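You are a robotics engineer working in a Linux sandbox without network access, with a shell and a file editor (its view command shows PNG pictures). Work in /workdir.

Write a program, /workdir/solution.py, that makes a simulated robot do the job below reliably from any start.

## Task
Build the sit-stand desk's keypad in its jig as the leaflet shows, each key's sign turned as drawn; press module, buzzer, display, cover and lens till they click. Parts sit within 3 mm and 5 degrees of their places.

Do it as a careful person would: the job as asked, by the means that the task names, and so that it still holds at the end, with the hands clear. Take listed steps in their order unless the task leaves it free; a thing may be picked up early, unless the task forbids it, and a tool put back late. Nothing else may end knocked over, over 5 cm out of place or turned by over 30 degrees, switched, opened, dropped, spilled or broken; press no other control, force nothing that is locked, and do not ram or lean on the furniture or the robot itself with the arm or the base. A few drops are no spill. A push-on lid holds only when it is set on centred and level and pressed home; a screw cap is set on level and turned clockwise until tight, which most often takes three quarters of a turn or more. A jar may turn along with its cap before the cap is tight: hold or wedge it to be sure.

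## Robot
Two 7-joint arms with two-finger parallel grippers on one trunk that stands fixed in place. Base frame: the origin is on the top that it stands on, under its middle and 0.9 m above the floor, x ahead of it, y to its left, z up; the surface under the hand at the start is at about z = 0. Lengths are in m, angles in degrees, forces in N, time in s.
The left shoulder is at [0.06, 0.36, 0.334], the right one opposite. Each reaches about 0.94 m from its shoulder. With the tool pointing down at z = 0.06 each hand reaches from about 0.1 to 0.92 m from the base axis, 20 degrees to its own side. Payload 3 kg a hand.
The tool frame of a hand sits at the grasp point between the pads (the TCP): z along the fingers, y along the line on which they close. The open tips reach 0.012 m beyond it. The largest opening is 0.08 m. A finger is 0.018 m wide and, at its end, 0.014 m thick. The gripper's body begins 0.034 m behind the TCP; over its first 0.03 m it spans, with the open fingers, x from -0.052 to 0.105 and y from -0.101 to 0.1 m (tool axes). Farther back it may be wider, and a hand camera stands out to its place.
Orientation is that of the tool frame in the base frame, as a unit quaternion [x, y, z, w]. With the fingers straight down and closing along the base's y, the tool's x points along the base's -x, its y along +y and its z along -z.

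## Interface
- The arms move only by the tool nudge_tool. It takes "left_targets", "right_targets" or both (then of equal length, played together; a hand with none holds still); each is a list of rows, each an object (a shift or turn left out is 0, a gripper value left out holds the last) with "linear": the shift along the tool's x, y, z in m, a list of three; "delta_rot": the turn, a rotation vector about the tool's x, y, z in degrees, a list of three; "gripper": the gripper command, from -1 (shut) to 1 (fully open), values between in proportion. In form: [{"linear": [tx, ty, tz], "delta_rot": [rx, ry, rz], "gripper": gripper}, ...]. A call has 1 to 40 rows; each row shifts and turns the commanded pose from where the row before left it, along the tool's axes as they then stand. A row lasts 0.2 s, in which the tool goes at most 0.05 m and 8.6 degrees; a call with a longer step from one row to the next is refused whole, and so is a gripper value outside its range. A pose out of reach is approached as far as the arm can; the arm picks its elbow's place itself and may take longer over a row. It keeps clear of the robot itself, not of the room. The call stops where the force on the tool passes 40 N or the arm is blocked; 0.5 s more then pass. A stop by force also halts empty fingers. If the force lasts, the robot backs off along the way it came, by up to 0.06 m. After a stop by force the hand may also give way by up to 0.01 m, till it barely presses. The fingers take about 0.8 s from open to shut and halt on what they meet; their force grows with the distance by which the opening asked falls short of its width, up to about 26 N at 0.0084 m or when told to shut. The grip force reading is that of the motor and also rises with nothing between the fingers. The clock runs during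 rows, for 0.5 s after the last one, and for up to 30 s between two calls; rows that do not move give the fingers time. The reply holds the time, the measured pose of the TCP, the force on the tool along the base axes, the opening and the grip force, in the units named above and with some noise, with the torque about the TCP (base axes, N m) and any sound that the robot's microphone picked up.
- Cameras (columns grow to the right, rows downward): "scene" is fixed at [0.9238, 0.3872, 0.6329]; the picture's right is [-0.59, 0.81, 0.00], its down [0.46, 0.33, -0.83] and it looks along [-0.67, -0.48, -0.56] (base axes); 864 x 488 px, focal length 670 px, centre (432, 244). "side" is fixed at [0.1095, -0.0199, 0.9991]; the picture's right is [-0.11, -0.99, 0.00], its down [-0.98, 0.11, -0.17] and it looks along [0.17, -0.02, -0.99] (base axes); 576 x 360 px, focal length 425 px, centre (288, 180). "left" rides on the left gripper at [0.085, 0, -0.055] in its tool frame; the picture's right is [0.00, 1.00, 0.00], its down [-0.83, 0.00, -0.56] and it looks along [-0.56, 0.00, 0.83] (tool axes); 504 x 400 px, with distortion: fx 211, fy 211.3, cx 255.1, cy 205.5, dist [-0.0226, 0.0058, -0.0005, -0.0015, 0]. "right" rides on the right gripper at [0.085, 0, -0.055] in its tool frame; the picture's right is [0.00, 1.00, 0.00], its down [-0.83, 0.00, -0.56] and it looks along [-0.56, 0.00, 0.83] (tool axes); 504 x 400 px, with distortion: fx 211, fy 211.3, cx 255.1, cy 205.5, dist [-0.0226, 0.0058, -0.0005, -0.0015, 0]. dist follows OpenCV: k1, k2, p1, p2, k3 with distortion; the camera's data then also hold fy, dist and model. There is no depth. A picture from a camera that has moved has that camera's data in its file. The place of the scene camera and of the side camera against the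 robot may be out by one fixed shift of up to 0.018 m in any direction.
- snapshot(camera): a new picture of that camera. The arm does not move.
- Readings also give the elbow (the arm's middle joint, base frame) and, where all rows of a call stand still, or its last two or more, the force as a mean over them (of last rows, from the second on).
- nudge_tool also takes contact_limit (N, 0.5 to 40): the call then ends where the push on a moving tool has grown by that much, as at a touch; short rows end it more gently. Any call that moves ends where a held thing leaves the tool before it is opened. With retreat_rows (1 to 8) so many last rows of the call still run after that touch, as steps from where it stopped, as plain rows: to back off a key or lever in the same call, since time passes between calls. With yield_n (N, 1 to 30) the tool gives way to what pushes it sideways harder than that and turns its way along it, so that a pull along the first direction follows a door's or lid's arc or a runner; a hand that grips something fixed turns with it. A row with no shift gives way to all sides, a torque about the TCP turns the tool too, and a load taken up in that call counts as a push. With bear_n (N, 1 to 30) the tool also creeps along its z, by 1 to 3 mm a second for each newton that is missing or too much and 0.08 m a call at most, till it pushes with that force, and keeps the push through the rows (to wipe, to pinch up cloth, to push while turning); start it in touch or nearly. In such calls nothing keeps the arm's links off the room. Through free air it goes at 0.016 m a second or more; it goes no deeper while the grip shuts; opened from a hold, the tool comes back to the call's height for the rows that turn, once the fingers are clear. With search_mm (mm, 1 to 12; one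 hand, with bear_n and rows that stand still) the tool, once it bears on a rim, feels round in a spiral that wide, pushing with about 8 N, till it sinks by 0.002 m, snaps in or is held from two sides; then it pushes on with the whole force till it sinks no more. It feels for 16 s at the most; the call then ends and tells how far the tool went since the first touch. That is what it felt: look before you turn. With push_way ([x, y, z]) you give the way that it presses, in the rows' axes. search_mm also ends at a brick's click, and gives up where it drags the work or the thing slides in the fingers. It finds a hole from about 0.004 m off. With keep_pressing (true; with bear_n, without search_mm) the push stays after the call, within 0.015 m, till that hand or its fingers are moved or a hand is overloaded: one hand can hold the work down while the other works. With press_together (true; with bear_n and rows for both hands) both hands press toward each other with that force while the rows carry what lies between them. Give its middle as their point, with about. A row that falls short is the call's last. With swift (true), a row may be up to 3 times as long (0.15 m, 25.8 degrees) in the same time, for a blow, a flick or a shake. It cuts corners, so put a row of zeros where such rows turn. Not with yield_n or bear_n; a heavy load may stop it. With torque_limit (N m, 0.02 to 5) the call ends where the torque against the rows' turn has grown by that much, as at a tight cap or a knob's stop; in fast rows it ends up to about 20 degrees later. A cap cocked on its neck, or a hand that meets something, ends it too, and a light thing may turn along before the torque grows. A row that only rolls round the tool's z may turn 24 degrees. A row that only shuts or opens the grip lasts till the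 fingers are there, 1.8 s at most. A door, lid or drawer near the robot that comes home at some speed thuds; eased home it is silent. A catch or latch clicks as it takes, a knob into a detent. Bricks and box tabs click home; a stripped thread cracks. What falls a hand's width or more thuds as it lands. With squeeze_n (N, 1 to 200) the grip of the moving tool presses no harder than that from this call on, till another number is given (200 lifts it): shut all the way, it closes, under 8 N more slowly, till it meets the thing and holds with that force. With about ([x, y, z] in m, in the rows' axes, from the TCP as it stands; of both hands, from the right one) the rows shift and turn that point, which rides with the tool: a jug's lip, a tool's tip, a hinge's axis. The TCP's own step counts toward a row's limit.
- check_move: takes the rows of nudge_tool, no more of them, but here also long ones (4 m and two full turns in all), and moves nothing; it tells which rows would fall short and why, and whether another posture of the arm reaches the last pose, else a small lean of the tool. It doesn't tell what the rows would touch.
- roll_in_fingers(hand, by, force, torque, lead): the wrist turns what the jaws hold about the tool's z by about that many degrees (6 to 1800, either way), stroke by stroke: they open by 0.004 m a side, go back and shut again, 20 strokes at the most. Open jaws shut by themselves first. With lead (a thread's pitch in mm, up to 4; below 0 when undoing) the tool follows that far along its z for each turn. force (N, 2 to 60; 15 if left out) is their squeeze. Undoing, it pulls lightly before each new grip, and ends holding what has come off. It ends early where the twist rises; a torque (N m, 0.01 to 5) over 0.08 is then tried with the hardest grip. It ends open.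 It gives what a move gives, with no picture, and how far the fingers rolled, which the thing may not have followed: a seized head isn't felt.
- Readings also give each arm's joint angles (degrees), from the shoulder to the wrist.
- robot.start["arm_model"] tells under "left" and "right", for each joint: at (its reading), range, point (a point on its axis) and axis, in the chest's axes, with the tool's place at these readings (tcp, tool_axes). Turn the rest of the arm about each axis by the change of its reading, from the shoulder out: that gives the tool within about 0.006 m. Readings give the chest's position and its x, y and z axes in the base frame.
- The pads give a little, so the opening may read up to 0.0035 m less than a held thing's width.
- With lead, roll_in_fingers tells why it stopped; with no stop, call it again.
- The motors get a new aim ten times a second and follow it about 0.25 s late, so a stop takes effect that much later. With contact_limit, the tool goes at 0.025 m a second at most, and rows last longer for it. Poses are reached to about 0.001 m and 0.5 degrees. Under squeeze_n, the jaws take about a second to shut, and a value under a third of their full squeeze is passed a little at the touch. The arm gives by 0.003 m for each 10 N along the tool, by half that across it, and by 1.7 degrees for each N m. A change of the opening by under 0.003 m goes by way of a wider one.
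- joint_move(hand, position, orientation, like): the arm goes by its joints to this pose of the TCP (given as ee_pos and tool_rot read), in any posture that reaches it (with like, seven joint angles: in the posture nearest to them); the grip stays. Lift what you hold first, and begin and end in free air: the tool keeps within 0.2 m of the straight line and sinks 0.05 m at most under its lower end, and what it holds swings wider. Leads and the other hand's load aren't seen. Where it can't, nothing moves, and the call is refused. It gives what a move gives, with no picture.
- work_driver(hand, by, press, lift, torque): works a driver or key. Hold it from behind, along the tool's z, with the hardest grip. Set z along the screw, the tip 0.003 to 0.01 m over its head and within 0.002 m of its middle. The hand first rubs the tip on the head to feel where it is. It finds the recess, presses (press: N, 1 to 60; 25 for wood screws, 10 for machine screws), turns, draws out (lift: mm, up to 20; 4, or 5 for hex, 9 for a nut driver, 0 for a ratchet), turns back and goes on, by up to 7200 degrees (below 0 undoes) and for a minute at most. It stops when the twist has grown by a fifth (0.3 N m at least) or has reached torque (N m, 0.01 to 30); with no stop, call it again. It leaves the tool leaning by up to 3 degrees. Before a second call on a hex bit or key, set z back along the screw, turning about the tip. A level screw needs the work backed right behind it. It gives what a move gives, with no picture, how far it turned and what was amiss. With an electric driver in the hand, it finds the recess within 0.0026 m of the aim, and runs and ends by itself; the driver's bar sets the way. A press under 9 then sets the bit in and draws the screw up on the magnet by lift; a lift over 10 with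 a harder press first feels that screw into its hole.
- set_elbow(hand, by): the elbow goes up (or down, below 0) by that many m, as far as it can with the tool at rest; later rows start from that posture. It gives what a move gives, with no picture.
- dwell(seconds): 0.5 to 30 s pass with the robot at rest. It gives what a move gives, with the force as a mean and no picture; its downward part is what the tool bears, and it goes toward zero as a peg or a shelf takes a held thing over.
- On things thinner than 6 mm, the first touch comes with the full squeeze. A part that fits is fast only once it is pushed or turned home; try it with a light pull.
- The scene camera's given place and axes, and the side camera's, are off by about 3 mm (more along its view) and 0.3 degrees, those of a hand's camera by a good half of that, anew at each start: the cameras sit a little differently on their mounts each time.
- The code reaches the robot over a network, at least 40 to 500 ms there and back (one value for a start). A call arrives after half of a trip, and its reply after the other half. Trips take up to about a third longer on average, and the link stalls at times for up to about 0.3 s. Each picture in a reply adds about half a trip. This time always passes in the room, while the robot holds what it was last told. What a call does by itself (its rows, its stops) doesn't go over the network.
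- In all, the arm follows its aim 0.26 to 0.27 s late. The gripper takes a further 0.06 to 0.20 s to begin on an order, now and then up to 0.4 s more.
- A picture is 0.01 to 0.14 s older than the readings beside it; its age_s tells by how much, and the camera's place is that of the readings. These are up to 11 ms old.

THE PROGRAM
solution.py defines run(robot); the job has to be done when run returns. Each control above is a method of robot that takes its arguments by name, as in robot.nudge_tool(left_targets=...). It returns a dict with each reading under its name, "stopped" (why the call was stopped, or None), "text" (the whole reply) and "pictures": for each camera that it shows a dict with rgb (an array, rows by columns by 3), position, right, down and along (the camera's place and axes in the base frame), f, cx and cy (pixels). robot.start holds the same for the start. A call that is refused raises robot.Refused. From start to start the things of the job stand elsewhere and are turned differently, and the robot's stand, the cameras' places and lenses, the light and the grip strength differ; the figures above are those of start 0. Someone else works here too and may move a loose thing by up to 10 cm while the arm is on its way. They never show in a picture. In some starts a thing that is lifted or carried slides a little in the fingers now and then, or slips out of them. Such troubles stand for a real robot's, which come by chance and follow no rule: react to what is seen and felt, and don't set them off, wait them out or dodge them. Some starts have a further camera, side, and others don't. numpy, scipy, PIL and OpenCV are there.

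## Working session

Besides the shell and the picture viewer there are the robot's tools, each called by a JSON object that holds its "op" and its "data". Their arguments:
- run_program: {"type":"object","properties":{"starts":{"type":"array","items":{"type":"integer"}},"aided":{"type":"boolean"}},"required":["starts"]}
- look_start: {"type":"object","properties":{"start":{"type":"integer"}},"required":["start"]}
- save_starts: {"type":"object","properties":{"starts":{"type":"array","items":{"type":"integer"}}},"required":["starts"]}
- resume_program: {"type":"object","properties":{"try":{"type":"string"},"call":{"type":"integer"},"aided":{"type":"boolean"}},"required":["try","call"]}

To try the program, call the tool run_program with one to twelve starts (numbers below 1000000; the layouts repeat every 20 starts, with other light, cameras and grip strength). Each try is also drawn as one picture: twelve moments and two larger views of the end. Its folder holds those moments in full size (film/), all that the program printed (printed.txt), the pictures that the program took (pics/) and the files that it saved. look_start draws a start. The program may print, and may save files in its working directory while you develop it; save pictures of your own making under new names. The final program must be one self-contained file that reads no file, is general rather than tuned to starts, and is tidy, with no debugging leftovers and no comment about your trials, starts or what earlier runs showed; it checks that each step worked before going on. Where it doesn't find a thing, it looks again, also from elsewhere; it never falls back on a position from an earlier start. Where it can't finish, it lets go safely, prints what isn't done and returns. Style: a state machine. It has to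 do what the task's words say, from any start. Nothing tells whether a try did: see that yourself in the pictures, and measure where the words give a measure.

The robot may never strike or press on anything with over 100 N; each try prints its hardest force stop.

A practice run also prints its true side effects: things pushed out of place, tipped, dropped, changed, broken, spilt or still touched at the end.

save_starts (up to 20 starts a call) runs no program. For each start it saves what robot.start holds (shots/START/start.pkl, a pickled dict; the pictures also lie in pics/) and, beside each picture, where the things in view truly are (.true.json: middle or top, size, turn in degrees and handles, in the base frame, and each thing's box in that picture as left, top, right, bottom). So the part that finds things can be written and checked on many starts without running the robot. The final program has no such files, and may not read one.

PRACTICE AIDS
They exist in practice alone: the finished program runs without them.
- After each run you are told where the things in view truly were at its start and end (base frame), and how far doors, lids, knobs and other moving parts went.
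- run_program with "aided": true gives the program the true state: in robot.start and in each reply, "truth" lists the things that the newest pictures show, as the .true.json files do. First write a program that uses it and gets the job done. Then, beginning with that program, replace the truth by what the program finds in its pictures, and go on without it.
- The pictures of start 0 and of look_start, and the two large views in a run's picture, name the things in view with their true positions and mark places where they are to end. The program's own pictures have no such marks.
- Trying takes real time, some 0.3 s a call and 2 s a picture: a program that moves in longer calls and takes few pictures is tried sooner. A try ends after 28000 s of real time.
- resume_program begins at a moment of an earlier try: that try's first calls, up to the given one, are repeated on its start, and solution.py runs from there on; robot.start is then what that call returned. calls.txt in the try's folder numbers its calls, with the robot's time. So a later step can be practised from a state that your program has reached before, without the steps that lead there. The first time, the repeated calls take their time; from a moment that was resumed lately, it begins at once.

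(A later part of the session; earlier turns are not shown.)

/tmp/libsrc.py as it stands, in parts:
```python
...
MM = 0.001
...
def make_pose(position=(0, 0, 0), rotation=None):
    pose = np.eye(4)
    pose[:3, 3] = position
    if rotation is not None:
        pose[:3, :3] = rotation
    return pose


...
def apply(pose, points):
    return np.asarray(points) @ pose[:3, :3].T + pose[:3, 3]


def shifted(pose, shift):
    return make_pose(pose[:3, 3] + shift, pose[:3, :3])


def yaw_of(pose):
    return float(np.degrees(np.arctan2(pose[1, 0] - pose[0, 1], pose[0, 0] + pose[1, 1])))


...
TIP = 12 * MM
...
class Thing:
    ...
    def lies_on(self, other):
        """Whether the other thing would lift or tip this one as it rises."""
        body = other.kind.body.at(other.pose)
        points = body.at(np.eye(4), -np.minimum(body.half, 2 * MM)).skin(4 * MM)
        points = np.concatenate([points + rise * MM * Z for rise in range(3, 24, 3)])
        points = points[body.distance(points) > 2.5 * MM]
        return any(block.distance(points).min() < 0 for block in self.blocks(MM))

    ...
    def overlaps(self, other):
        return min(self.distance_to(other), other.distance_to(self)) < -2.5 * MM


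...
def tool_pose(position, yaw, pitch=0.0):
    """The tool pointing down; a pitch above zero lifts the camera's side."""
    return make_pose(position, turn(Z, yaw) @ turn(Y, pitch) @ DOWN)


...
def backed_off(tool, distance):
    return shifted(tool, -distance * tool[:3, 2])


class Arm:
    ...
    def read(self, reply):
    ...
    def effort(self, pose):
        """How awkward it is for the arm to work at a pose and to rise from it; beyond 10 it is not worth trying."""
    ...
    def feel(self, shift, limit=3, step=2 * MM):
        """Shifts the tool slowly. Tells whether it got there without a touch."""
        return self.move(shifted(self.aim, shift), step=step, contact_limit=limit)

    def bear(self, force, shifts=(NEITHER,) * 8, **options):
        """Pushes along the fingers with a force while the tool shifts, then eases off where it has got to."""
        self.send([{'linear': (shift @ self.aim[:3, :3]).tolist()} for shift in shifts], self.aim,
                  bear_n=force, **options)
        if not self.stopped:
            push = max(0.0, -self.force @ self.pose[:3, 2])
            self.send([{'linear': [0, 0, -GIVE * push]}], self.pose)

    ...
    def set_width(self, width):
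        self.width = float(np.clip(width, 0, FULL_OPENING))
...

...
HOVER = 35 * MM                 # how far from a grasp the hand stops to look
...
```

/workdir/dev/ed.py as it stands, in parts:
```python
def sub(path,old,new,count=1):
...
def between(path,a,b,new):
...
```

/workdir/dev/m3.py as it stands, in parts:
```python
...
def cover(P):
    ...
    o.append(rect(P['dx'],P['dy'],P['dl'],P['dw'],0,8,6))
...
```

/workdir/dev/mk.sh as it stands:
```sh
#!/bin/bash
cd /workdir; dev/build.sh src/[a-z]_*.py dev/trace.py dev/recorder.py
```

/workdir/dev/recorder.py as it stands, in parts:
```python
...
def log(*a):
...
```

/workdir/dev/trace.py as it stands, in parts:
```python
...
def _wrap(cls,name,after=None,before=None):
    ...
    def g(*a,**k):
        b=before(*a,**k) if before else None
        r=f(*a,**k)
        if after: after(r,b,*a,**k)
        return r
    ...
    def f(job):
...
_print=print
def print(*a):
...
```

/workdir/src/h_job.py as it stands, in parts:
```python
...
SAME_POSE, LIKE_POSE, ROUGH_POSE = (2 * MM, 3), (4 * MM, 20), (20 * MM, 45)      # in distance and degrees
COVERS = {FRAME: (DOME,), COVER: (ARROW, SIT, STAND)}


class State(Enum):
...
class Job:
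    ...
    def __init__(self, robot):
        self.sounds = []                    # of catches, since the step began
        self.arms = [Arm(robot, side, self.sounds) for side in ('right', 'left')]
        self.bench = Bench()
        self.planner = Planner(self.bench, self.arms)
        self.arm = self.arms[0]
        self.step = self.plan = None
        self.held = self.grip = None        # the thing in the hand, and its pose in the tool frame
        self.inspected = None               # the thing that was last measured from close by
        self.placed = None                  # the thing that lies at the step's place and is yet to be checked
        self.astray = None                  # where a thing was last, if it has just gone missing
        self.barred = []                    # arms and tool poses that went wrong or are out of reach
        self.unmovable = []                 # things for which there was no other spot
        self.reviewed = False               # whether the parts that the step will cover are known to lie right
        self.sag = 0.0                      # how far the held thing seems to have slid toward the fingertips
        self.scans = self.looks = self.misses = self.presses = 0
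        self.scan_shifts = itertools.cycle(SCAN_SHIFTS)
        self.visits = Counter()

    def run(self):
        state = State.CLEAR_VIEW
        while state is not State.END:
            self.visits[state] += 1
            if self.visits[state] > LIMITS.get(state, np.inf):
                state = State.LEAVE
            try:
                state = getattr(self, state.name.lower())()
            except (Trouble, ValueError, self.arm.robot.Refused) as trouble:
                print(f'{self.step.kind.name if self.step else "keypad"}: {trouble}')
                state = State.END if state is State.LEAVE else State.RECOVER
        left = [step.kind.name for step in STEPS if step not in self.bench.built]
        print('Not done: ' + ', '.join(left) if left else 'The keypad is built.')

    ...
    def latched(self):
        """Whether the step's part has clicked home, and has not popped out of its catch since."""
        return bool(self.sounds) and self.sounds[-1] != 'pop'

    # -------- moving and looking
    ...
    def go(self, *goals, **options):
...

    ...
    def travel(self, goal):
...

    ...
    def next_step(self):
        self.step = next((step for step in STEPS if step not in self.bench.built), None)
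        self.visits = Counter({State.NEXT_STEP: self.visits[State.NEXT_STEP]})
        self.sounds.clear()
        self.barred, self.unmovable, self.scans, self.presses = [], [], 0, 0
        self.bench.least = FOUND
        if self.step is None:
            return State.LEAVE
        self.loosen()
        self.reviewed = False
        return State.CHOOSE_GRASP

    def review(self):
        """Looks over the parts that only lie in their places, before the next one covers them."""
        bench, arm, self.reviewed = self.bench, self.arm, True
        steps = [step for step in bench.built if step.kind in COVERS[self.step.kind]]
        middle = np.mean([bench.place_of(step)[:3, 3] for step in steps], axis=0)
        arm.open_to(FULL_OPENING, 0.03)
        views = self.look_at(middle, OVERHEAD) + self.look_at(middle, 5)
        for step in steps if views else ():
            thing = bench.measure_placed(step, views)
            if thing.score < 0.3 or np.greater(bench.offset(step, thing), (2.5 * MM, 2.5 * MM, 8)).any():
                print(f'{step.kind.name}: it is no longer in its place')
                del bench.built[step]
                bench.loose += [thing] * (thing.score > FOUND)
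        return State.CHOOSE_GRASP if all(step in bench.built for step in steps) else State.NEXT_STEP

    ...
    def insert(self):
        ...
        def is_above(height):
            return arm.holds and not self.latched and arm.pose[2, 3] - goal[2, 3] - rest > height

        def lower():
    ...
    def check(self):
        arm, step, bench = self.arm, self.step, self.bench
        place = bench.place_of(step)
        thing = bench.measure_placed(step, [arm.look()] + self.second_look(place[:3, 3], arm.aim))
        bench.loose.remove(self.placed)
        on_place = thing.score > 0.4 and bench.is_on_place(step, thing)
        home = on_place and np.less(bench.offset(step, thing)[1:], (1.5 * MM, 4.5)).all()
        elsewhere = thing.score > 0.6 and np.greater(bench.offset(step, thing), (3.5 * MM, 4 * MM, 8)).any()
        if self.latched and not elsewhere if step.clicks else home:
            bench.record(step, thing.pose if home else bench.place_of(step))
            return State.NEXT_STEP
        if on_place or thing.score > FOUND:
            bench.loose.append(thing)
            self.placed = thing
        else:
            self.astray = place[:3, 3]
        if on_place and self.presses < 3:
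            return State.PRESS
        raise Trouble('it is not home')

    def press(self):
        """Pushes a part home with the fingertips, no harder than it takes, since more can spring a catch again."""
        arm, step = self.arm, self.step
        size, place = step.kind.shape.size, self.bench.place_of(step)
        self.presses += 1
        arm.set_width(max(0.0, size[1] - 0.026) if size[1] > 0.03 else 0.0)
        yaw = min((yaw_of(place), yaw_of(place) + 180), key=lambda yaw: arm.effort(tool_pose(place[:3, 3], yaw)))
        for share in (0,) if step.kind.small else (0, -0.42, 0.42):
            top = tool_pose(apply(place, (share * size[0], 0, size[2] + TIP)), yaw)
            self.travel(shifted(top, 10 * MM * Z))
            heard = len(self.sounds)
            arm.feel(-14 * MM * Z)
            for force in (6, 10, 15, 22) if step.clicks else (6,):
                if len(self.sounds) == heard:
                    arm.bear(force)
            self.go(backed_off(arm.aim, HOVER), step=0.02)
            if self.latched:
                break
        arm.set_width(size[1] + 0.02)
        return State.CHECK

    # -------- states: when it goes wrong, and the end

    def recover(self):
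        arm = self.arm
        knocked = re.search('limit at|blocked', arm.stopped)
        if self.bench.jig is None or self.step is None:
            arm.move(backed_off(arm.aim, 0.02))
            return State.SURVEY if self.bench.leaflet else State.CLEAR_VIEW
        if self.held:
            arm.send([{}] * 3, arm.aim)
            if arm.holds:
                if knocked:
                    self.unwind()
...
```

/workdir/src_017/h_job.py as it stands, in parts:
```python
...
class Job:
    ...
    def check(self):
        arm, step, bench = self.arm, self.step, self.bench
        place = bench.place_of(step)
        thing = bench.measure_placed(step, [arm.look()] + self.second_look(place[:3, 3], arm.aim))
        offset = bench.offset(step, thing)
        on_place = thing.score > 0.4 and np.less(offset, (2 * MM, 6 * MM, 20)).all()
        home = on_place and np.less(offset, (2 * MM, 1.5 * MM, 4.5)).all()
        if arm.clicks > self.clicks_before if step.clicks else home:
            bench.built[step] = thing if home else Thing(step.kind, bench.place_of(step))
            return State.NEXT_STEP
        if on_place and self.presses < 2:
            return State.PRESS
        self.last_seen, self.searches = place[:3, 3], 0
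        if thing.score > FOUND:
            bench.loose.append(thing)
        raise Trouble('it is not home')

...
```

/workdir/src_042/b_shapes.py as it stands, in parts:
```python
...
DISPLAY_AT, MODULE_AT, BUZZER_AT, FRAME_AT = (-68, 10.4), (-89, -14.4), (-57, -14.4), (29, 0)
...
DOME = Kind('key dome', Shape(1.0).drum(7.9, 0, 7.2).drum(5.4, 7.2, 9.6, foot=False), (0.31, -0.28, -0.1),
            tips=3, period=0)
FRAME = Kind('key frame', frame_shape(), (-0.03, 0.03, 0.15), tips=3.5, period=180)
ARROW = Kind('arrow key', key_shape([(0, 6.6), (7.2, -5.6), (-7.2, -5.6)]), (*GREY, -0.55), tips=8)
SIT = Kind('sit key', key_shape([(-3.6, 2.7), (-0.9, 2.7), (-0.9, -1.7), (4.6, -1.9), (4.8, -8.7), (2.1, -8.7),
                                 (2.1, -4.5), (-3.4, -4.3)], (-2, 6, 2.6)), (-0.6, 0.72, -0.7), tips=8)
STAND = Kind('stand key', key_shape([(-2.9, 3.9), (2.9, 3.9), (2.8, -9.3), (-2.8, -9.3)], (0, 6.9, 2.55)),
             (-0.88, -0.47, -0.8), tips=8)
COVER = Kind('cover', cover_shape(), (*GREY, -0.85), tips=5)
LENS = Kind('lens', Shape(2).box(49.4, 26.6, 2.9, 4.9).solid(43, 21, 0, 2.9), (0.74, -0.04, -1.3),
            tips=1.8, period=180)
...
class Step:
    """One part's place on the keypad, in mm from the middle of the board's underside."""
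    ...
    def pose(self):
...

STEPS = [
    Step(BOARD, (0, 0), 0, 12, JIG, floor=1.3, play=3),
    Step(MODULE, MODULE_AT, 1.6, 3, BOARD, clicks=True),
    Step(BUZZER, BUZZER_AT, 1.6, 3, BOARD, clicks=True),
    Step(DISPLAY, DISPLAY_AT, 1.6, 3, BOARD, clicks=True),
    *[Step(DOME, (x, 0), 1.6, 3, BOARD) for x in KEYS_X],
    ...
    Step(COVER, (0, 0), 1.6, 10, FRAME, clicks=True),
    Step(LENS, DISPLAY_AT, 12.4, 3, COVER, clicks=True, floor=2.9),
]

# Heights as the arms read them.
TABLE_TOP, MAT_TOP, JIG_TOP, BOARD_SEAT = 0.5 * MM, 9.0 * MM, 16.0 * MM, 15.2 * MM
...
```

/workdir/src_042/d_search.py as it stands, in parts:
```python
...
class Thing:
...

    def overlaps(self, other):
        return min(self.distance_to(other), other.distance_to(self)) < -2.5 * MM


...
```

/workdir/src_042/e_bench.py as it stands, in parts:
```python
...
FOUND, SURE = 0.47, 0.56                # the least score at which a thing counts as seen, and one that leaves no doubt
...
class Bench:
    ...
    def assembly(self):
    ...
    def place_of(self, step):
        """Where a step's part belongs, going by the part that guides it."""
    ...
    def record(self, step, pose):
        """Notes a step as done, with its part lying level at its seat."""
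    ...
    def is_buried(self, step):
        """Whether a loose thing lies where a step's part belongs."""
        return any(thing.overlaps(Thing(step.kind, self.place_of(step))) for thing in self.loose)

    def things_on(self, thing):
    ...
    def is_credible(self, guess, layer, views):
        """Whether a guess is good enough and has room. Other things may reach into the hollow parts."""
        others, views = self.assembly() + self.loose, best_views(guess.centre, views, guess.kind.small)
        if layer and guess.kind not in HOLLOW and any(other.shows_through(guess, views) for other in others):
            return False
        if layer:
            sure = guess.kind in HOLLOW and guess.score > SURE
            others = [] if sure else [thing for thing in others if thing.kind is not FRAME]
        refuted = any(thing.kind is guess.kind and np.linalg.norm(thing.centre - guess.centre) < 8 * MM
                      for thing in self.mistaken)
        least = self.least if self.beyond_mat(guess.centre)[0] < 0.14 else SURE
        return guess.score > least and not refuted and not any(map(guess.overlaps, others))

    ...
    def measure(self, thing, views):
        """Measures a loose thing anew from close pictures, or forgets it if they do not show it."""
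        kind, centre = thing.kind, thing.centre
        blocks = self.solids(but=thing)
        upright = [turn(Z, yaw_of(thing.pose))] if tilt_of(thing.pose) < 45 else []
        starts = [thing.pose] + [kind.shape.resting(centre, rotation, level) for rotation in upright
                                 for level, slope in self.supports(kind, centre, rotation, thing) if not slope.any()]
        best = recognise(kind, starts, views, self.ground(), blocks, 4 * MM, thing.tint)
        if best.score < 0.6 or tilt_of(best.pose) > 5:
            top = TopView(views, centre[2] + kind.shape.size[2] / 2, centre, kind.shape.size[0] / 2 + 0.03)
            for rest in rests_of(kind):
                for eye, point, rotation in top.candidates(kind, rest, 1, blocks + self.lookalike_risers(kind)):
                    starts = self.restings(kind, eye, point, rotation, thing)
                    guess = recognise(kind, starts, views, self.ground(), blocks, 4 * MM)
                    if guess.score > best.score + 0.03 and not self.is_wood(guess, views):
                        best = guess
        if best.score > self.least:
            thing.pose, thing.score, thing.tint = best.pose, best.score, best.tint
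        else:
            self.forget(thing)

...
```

```bash
cd /workdir; cat dev/ed.py; cat > /tmp/e43.py <<'EOF'
exec(open('/workdir/dev/ed.py').read())
J,B,S='src/h_job.py','src/e_bench.py','src/b_shapes.py'
sub(J,"COVERS = {FRAME: (DOME,), COVER: (ARROW, SIT, STAND)}\n","PRESSES = 3         # how often a part is pressed in vain before it is taken out again\n")
sub(S,"""    Step(LENS, DISPLAY_AT, 12.4, 3, COVER, clicks=True, floor=2.9),
]
""","""    Step(LENS, DISPLAY_AT, 12.4, 3, COVER, clicks=True, floor=2.9),
]
COVERS = {FRAME: (DOME,), COVER: (ARROW, SIT, STAND)}       # the parts that hold loose ones down
""")
sub(J,"""        self.unmovable = []                 # things for which there was no other spot
""","""        self.unmovable = []                 # things for which there was no other spot
        self.flaws = []                     # what is amiss with the parts that are in
""")
sub(J,"except (Trouble, ValueError, self.arm.robot.Refused) as trouble:","except Exception as trouble:        # whatever went wrong, the hand must not be left in the work")
sub(J,"""        left = [step.kind.name for step in STEPS if step not in self.bench.built]
""","""        left = [step.kind.name for step in STEPS if step not in self.bench.built] + self.flaws
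""")
sub(J,'''        """Whether the step's part has clicked home, and has not popped out of its catch since."""
        return bool(self.sounds) and self.sounds[-1] != 'pop'
''','''        """Whether the step's part has clicked, if it has a catch, and each catch that popped has taken again."""
        pops = self.sounds.count('pop')
        return len(self.sounds) - pops >= pops + self.step.clicks
''')
sub(J,"""        self.bench.least = FOUND
        if self.step is None:""","""        self.bench.least, self.bench.mistaken = FOUND, []
        if self.step is None:""")
sub(J,"""                bench.loose += [thing] * (thing.score > FOUND)
""","""                if thing.score > FOUND:
                    bench.loose.append(thing)
""")
sub(J,"""            return arm.holds and not self.latched and arm.pose[2, 3] - goal[2, 3] - rest > height
""","""            return arm.holds and not (step.clicks and self.latched) and arm.pose[2, 3] - goal[2, 3] - rest > height
""")
sub(J,"""        if self.latched and not elsewhere if step.clicks else home:
            bench.record(step, thing.pose if home else bench.place_of(step))
""","""        sprung = home and not self.latched and 'pop' in self.sounds and self.presses >= PRESSES
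        if sprung:
            self.flaws.append(f'a catch that sprang open as the {step.kind.name} went in')
        if sprung or self.latched and (not elsewhere if step.clicks else home):
            bench.record(step, thing.pose if home else bench.place_of(step))
""")
sub(J,"if on_place and self.presses < 3:","if on_place and self.presses < PRESSES:")
between(J,"    def press(self):","    # -------- states: when it goes wrong",'''    def press(self):
        """Presses the part home. A pop may have come from any catch, so then the others in reach are pressed too."""
        heard, covered = len(self.sounds), COVER in (self.step.kind, self.step.guide)
        others = [step for step in self.bench.built
                  if 'pop' in self.sounds and step.clicks and (step.kind is COVER or not covered)]
        self.presses += 1
        for step in [self.step, *others]:
            self.push(step, (6, 10, 15, 22) if step.clicks and (self.presses > 1 or not others) else (6,))
            if self.latched:
                break
        if len(self.sounds) > heard:
            self.presses = 0
        self.arm.set_width(self.step.kind.shape.size[1] + 0.02)
        return State.CHECK

    def push(self, step, forces):
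        """Pushes on a part with the fingertips, no harder than it takes, since more can spring a catch again."""
        arm, size, place = self.arm, step.kind.shape.size, self.bench.place_of(step)
        arm.set_width(max(0.0, size[1] - 0.026) if size[1] > 0.03 else 0.0)
        yaw = min((yaw_of(place), yaw_of(place) + 180), key=lambda yaw: arm.effort(tool_pose(place[:3, 3], yaw)))
        for share in (0,) if step.kind.small else (0, -0.42, 0.42):
            top = tool_pose(apply(place, (share * size[0], 0, size[2] + TIP)), yaw)
            self.travel(shifted(top, 10 * MM * Z))
            heard = len(self.sounds)
            arm.feel(-14 * MM * Z)
            for force in forces:
                if len(self.sounds) == heard:
                    arm.bear(force)
            self.go(backed_off(arm.aim, HOVER), step=0.02)
            if len(self.sounds) > heard:
                break

''')
sub(B,'''        """Whether a loose thing lies where a step's part belongs."""
        return any(thing.overlaps(Thing(step.kind, self.place_of(step))) for thing in self.loose)
''','''        """Whether a loose thing lies where a step's part belongs, or on what the part is to cover."""
        part = Thing(step.kind, self.place_of(step))
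        return any(thing.overlaps(part) or step.kind in COVERS and thing.lies_on(part) for thing in self.loose)
''')
sub(B,"""        if best.score > self.least:
            thing.pose""","""        if best.score > self.least and not any(part.kind is kind and part.overlaps(best) for part in self.built.values()):
            thing.pose""")
EOF
python3 /tmp/e43.py; awk 'length>120{print FILENAME": "FNR}' src/*.py; diff -r src src_042 | head -150
```

```text
def sub(path,old,new,count=1):
    s=open(path).read(); assert s.count(old)>=1,(path,old); open(path,'w').write(s.replace(old,new,count))
def between(path,a,b,new):
    s=open(path).read(); i=s.index(a); j=s.index(b,i+1) if b else len(s); open(path,'w').write(s[:i]+new+s[j:])
src/e_bench.py: 286
diff -r src/b_shapes.py src_042/b_shapes.py
235d234
< COVERS = {FRAME: (DOME,), COVER: (ARROW, SIT, STAND)}       # the parts that hold loose ones down
diff -r src/e_bench.py src_042/e_bench.py
135,137c135,136
<         """Whether a loose thing lies where a step's part belongs, or on what the part is to cover."""
<         part = Thing(step.kind, self.place_of(step))
<         return any(thing.overlaps(part) or step.kind in COVERS and thing.lies_on(part) for thing in self.loose)
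---
>         """Whether a loose thing lies where a step's part belongs."""
>         return any(thing.overlaps(Thing(step.kind, self.place_of(step))) for thing in self.loose)
286c285
<         if best.score > self.least and not any(part.kind is kind and part.overlaps(best) for part in self.built.values()):
---
>         if best.score > self.least:
diff -r src/h_job.py src_042/h_job.py
11c11
< PRESSES = 3         # how often a part is pressed in vain before it is taken out again
---
> COVERS = {FRAME: (DOME,), COVER: (ARROW, SIT, STAND)}
56d55
<         self.flaws = []                     # what is amiss with the parts that are in
71c70
<             except Exception as trouble:        # whatever went wrong, the hand must not be left in the work
---
>             except (Trouble, ValueError, self.arm.robot.Refused) as trouble:
74c73
<         left = [step.kind.name for step in STEPS if step not in self.bench.built] + self.flaws
---
>         left = [step.kind.name for step in STEPS if step not in self.bench.built]
79,81c78,79
<         """Whether the step's part has clicked, if it has a catch, and each catch that popped has taken again."""
<         pops = self.sounds.count('pop')
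<         return len(self.sounds) - pops >= pops + self.step.clicks
---
>         """Whether the step's part has clicked home, and has not popped out of its catch since."""
>         return bool(self.sounds) and self.sounds[-1] != 'pop'
262c260
<         self.bench.least, self.bench.mistaken = FOUND, []
---
>         self.bench.least = FOUND
281,282c279
<                 if thing.score > FOUND:
<                     bench.loose.append(thing)
---
>                 bench.loose += [thing] * (thing.score > FOUND)
479c476
<             return arm.holds and not (step.clicks and self.latched) and arm.pose[2, 3] - goal[2, 3] - rest > height
---
>             return arm.holds and not self.latched and arm.pose[2, 3] - goal[2, 3] - rest > height
514,517c511
<         sprung = home and not self.latched and 'pop' in self.sounds and self.presses >= PRESSES
<         if sprung:
<             self.flaws.append(f'a catch that sprang open as the {step.kind.name} went in')
<         if sprung or self.latched and (not elsewhere if step.clicks else home):
---
>         if self.latched and not elsewhere if step.clicks else home:
525c519
<         if on_place and self.presses < PRESSES:
---
>         if on_place and self.presses < 3:
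530,533c524,526
<         """Presses the part home. A pop may have come from any catch, so then the others in reach are pressed too."""
<         heard, covered = len(self.sounds), COVER in (self.step.kind, self.step.guide)
<         others = [step for step in self.bench.built
<                   if 'pop' in self.sounds and step.clicks and (step.kind is COVER or not covered)]
---
>         """Pushes a part home with the fingertips, no harder than it takes, since more can spring a catch again."""
>         arm, step = self.arm, self.step
>         size, place = step.kind.shape.size, self.bench.place_of(step)
535,546d527
<         for step in [self.step, *others]:
<             self.push(step, (6, 10, 15, 22) if step.clicks and (self.presses > 1 or not others) else (6,))
<             if self.latched:
<                 break
<         if len(self.sounds) > heard:
<             self.presses = 0
<         self.arm.set_width(self.step.kind.shape.size[1] + 0.02)
<         return State.CHECK
< 
<     def push(self, step, forces):
<         """Pushes on a part with the fingertips, no harder than it takes, since more can spring a catch again."""
<         arm, size, place = self.arm, step.kind.shape.size, self.bench.place_of(step)
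554c535
<             for force in forces:
---
>             for force in (6, 10, 15, 22) if step.clicks else (6,):
558c539
<             if len(self.sounds) > heard:
---
>             if self.latched:
559a541,542
>         arm.set_width(size[1] + 0.02)
>         return State.CHECK
```

```bash
cd /workdir; cat > /tmp/e43b.py <<'EOF'
exec(open('/workdir/dev/ed.py').read())
B='src/e_bench.py'
sub(B,"""        if best.score > self.least and not any(part.kind is kind and part.overlaps(best) for part in self.built.values()):
""","""        built_in = any(part.kind is kind and part.overlaps(best) for part in self.built.values())
        if best.score > self.least and not built_in:
""")
sub('dev/trace.py',"""        r=f(*a,**k)
""","""        try: r=f(*a,**k)
        except Exception as e:
            if not isinstance(e,Trouble) and not getattr(e,'_seen',0): e._seen=1; log('EXC',_tb.format_exc()); _print('EXC',repr(e)[:200])
            raise
""")
EOF
python3 /tmp/e43b.py; awk 'length>120{print FILENAME": "FNR}' src/*.py
python3 - <<'EOF'
exec(open('/workdir/dev/st.py').read())
a=Thing(DOME,np.eye(4)); 
for dz in (0,1,2,4,6): print(dz, a.overlaps(Thing(DOME,make_pose((0.5*MM,0,dz*MM)))))
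a=Thing(ARROW,np.eye(4)); print(a.overlaps(Thing(ARROW,make_pose((0.5*MM,0,0)))), a.overlaps(Thing(ARROW,make_pose((0,0,15.6*MM)))))
EOF
cp -r src src_044; dev/mk.sh; cat dev/summ.py
```

```text
0 True
1 True
2 False
4 True
6 True
True False
2411 solution.py
# compact summary of runs: per step time, states, prints
import sys,re,glob
from collections import Counter
for d in [d for a in sys.argv[1:] for d in sorted(glob.glob(f'/workdir/runs/{a}*'))]:
    L=open(d+'/log.txt').read().split('\n'); print('==',d.split('/')[-1],L[-2] if len(L)>1 else '')
    cur=None; out=[]
    for i,l in enumerate(L):
        m=re.match(r'([A-Z_]+) #(\d+) t=([\d.]+) cpu=\d+ (\w+) ?(.*)',l)
        if m:
            if m[1]=='NEXT_STEP' or cur is None:
                if cur: cur['t1']=float(m[3])
                cur=dict(t0=float(m[3]),t1=None,c=Counter(),name='survey',p=[],line=i+1,w=0,chk=0,placed=''); out.append(cur)
            elif m[5]: cur['name']=m[5]+'/'+m[4][0]
            cur['c'][m[1]]+=1; cur['t1']=float(m[3])
        elif cur:
            if l.startswith('PRINT'): cur['p'].append(f'L{i+1}:'+l[6:].split(': ',1)[-1][:48])
            elif l.startswith('   bear None 3'): cur['w']+=1
            elif l.startswith('   unwound'): cur['p'].append('unw')
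            elif 'search_mm' in l: cur['w']+=10
            elif ' check]' in l: cur['chk']+=1
            elif l.startswith('Traceback'): cur['p'].append('CRASH '+' | '.join(x.strip() for x in L[i:] if x.strip())[-420:])
    s=[]
    for c in out:
        x={k:v for k,v in c['c'].items() if k in('SEARCH','LAY_DOWN','PRESS','RECOVER') or k in('INSPECT','INSERT','CARRY','SURVEY') and v>1}
        txt='%s %.0f'%(c['name'].replace('key ','').replace('circuit ','').replace('radio ','').replace(' key',''),c['t1']-c['t0'])+(' w%d'%c['w'] if c['w'] else '')+(' c%d'%c['chk'] if c['chk']>5 else '')
        if x or c['p']: txt+=' [L%d '%c['line']+' '.join(f'{k[:5]}{v}' for k,v in x.items())+(' '+'; '.join(c['p'][:5]) if c['p'] else '')+']'
        s.append(txt)
    print('  '+', '.join(s))
```

```bash
cd /workdir; cat > /tmp/e43c.py <<'EOF'
exec(open('/workdir/dev/ed.py').read())
B='src/e_bench.py'
sub('src/d_search.py',"""    def overlaps(self, other):
""","""    def is_same_as(self, other):
        return self.kind is other.kind and np.linalg.norm(self.centre - other.centre) < 8 * MM

    def overlaps(self, other):
""")
sub(B,"""        built_in = any(part.kind is kind and part.overlaps(best) for part in self.built.values())
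        if best.score > self.least and not built_in:
""","""        if best.score > self.least and not any(map(best.is_same_as, self.assembly())):
""")
sub(B,"""        refuted = any(thing.kind is guess.kind and np.linalg.norm(thing.centre - guess.centre) < 8 * MM
                      for thing in self.mistaken)
""","""        known = any(map(guess.is_same_as, self.mistaken + self.assembly() + self.loose))
""")
sub(B,"guess.score > least and not refuted and","guess.score > least and not known and")
EOF
python3 /tmp/e43c.py; awk 'length>120{print FILENAME": "FNR}' src/*.py; rm -r src_044; cp -r src src_044; dev/mk.sh
```

```text
2412 solution.py
```

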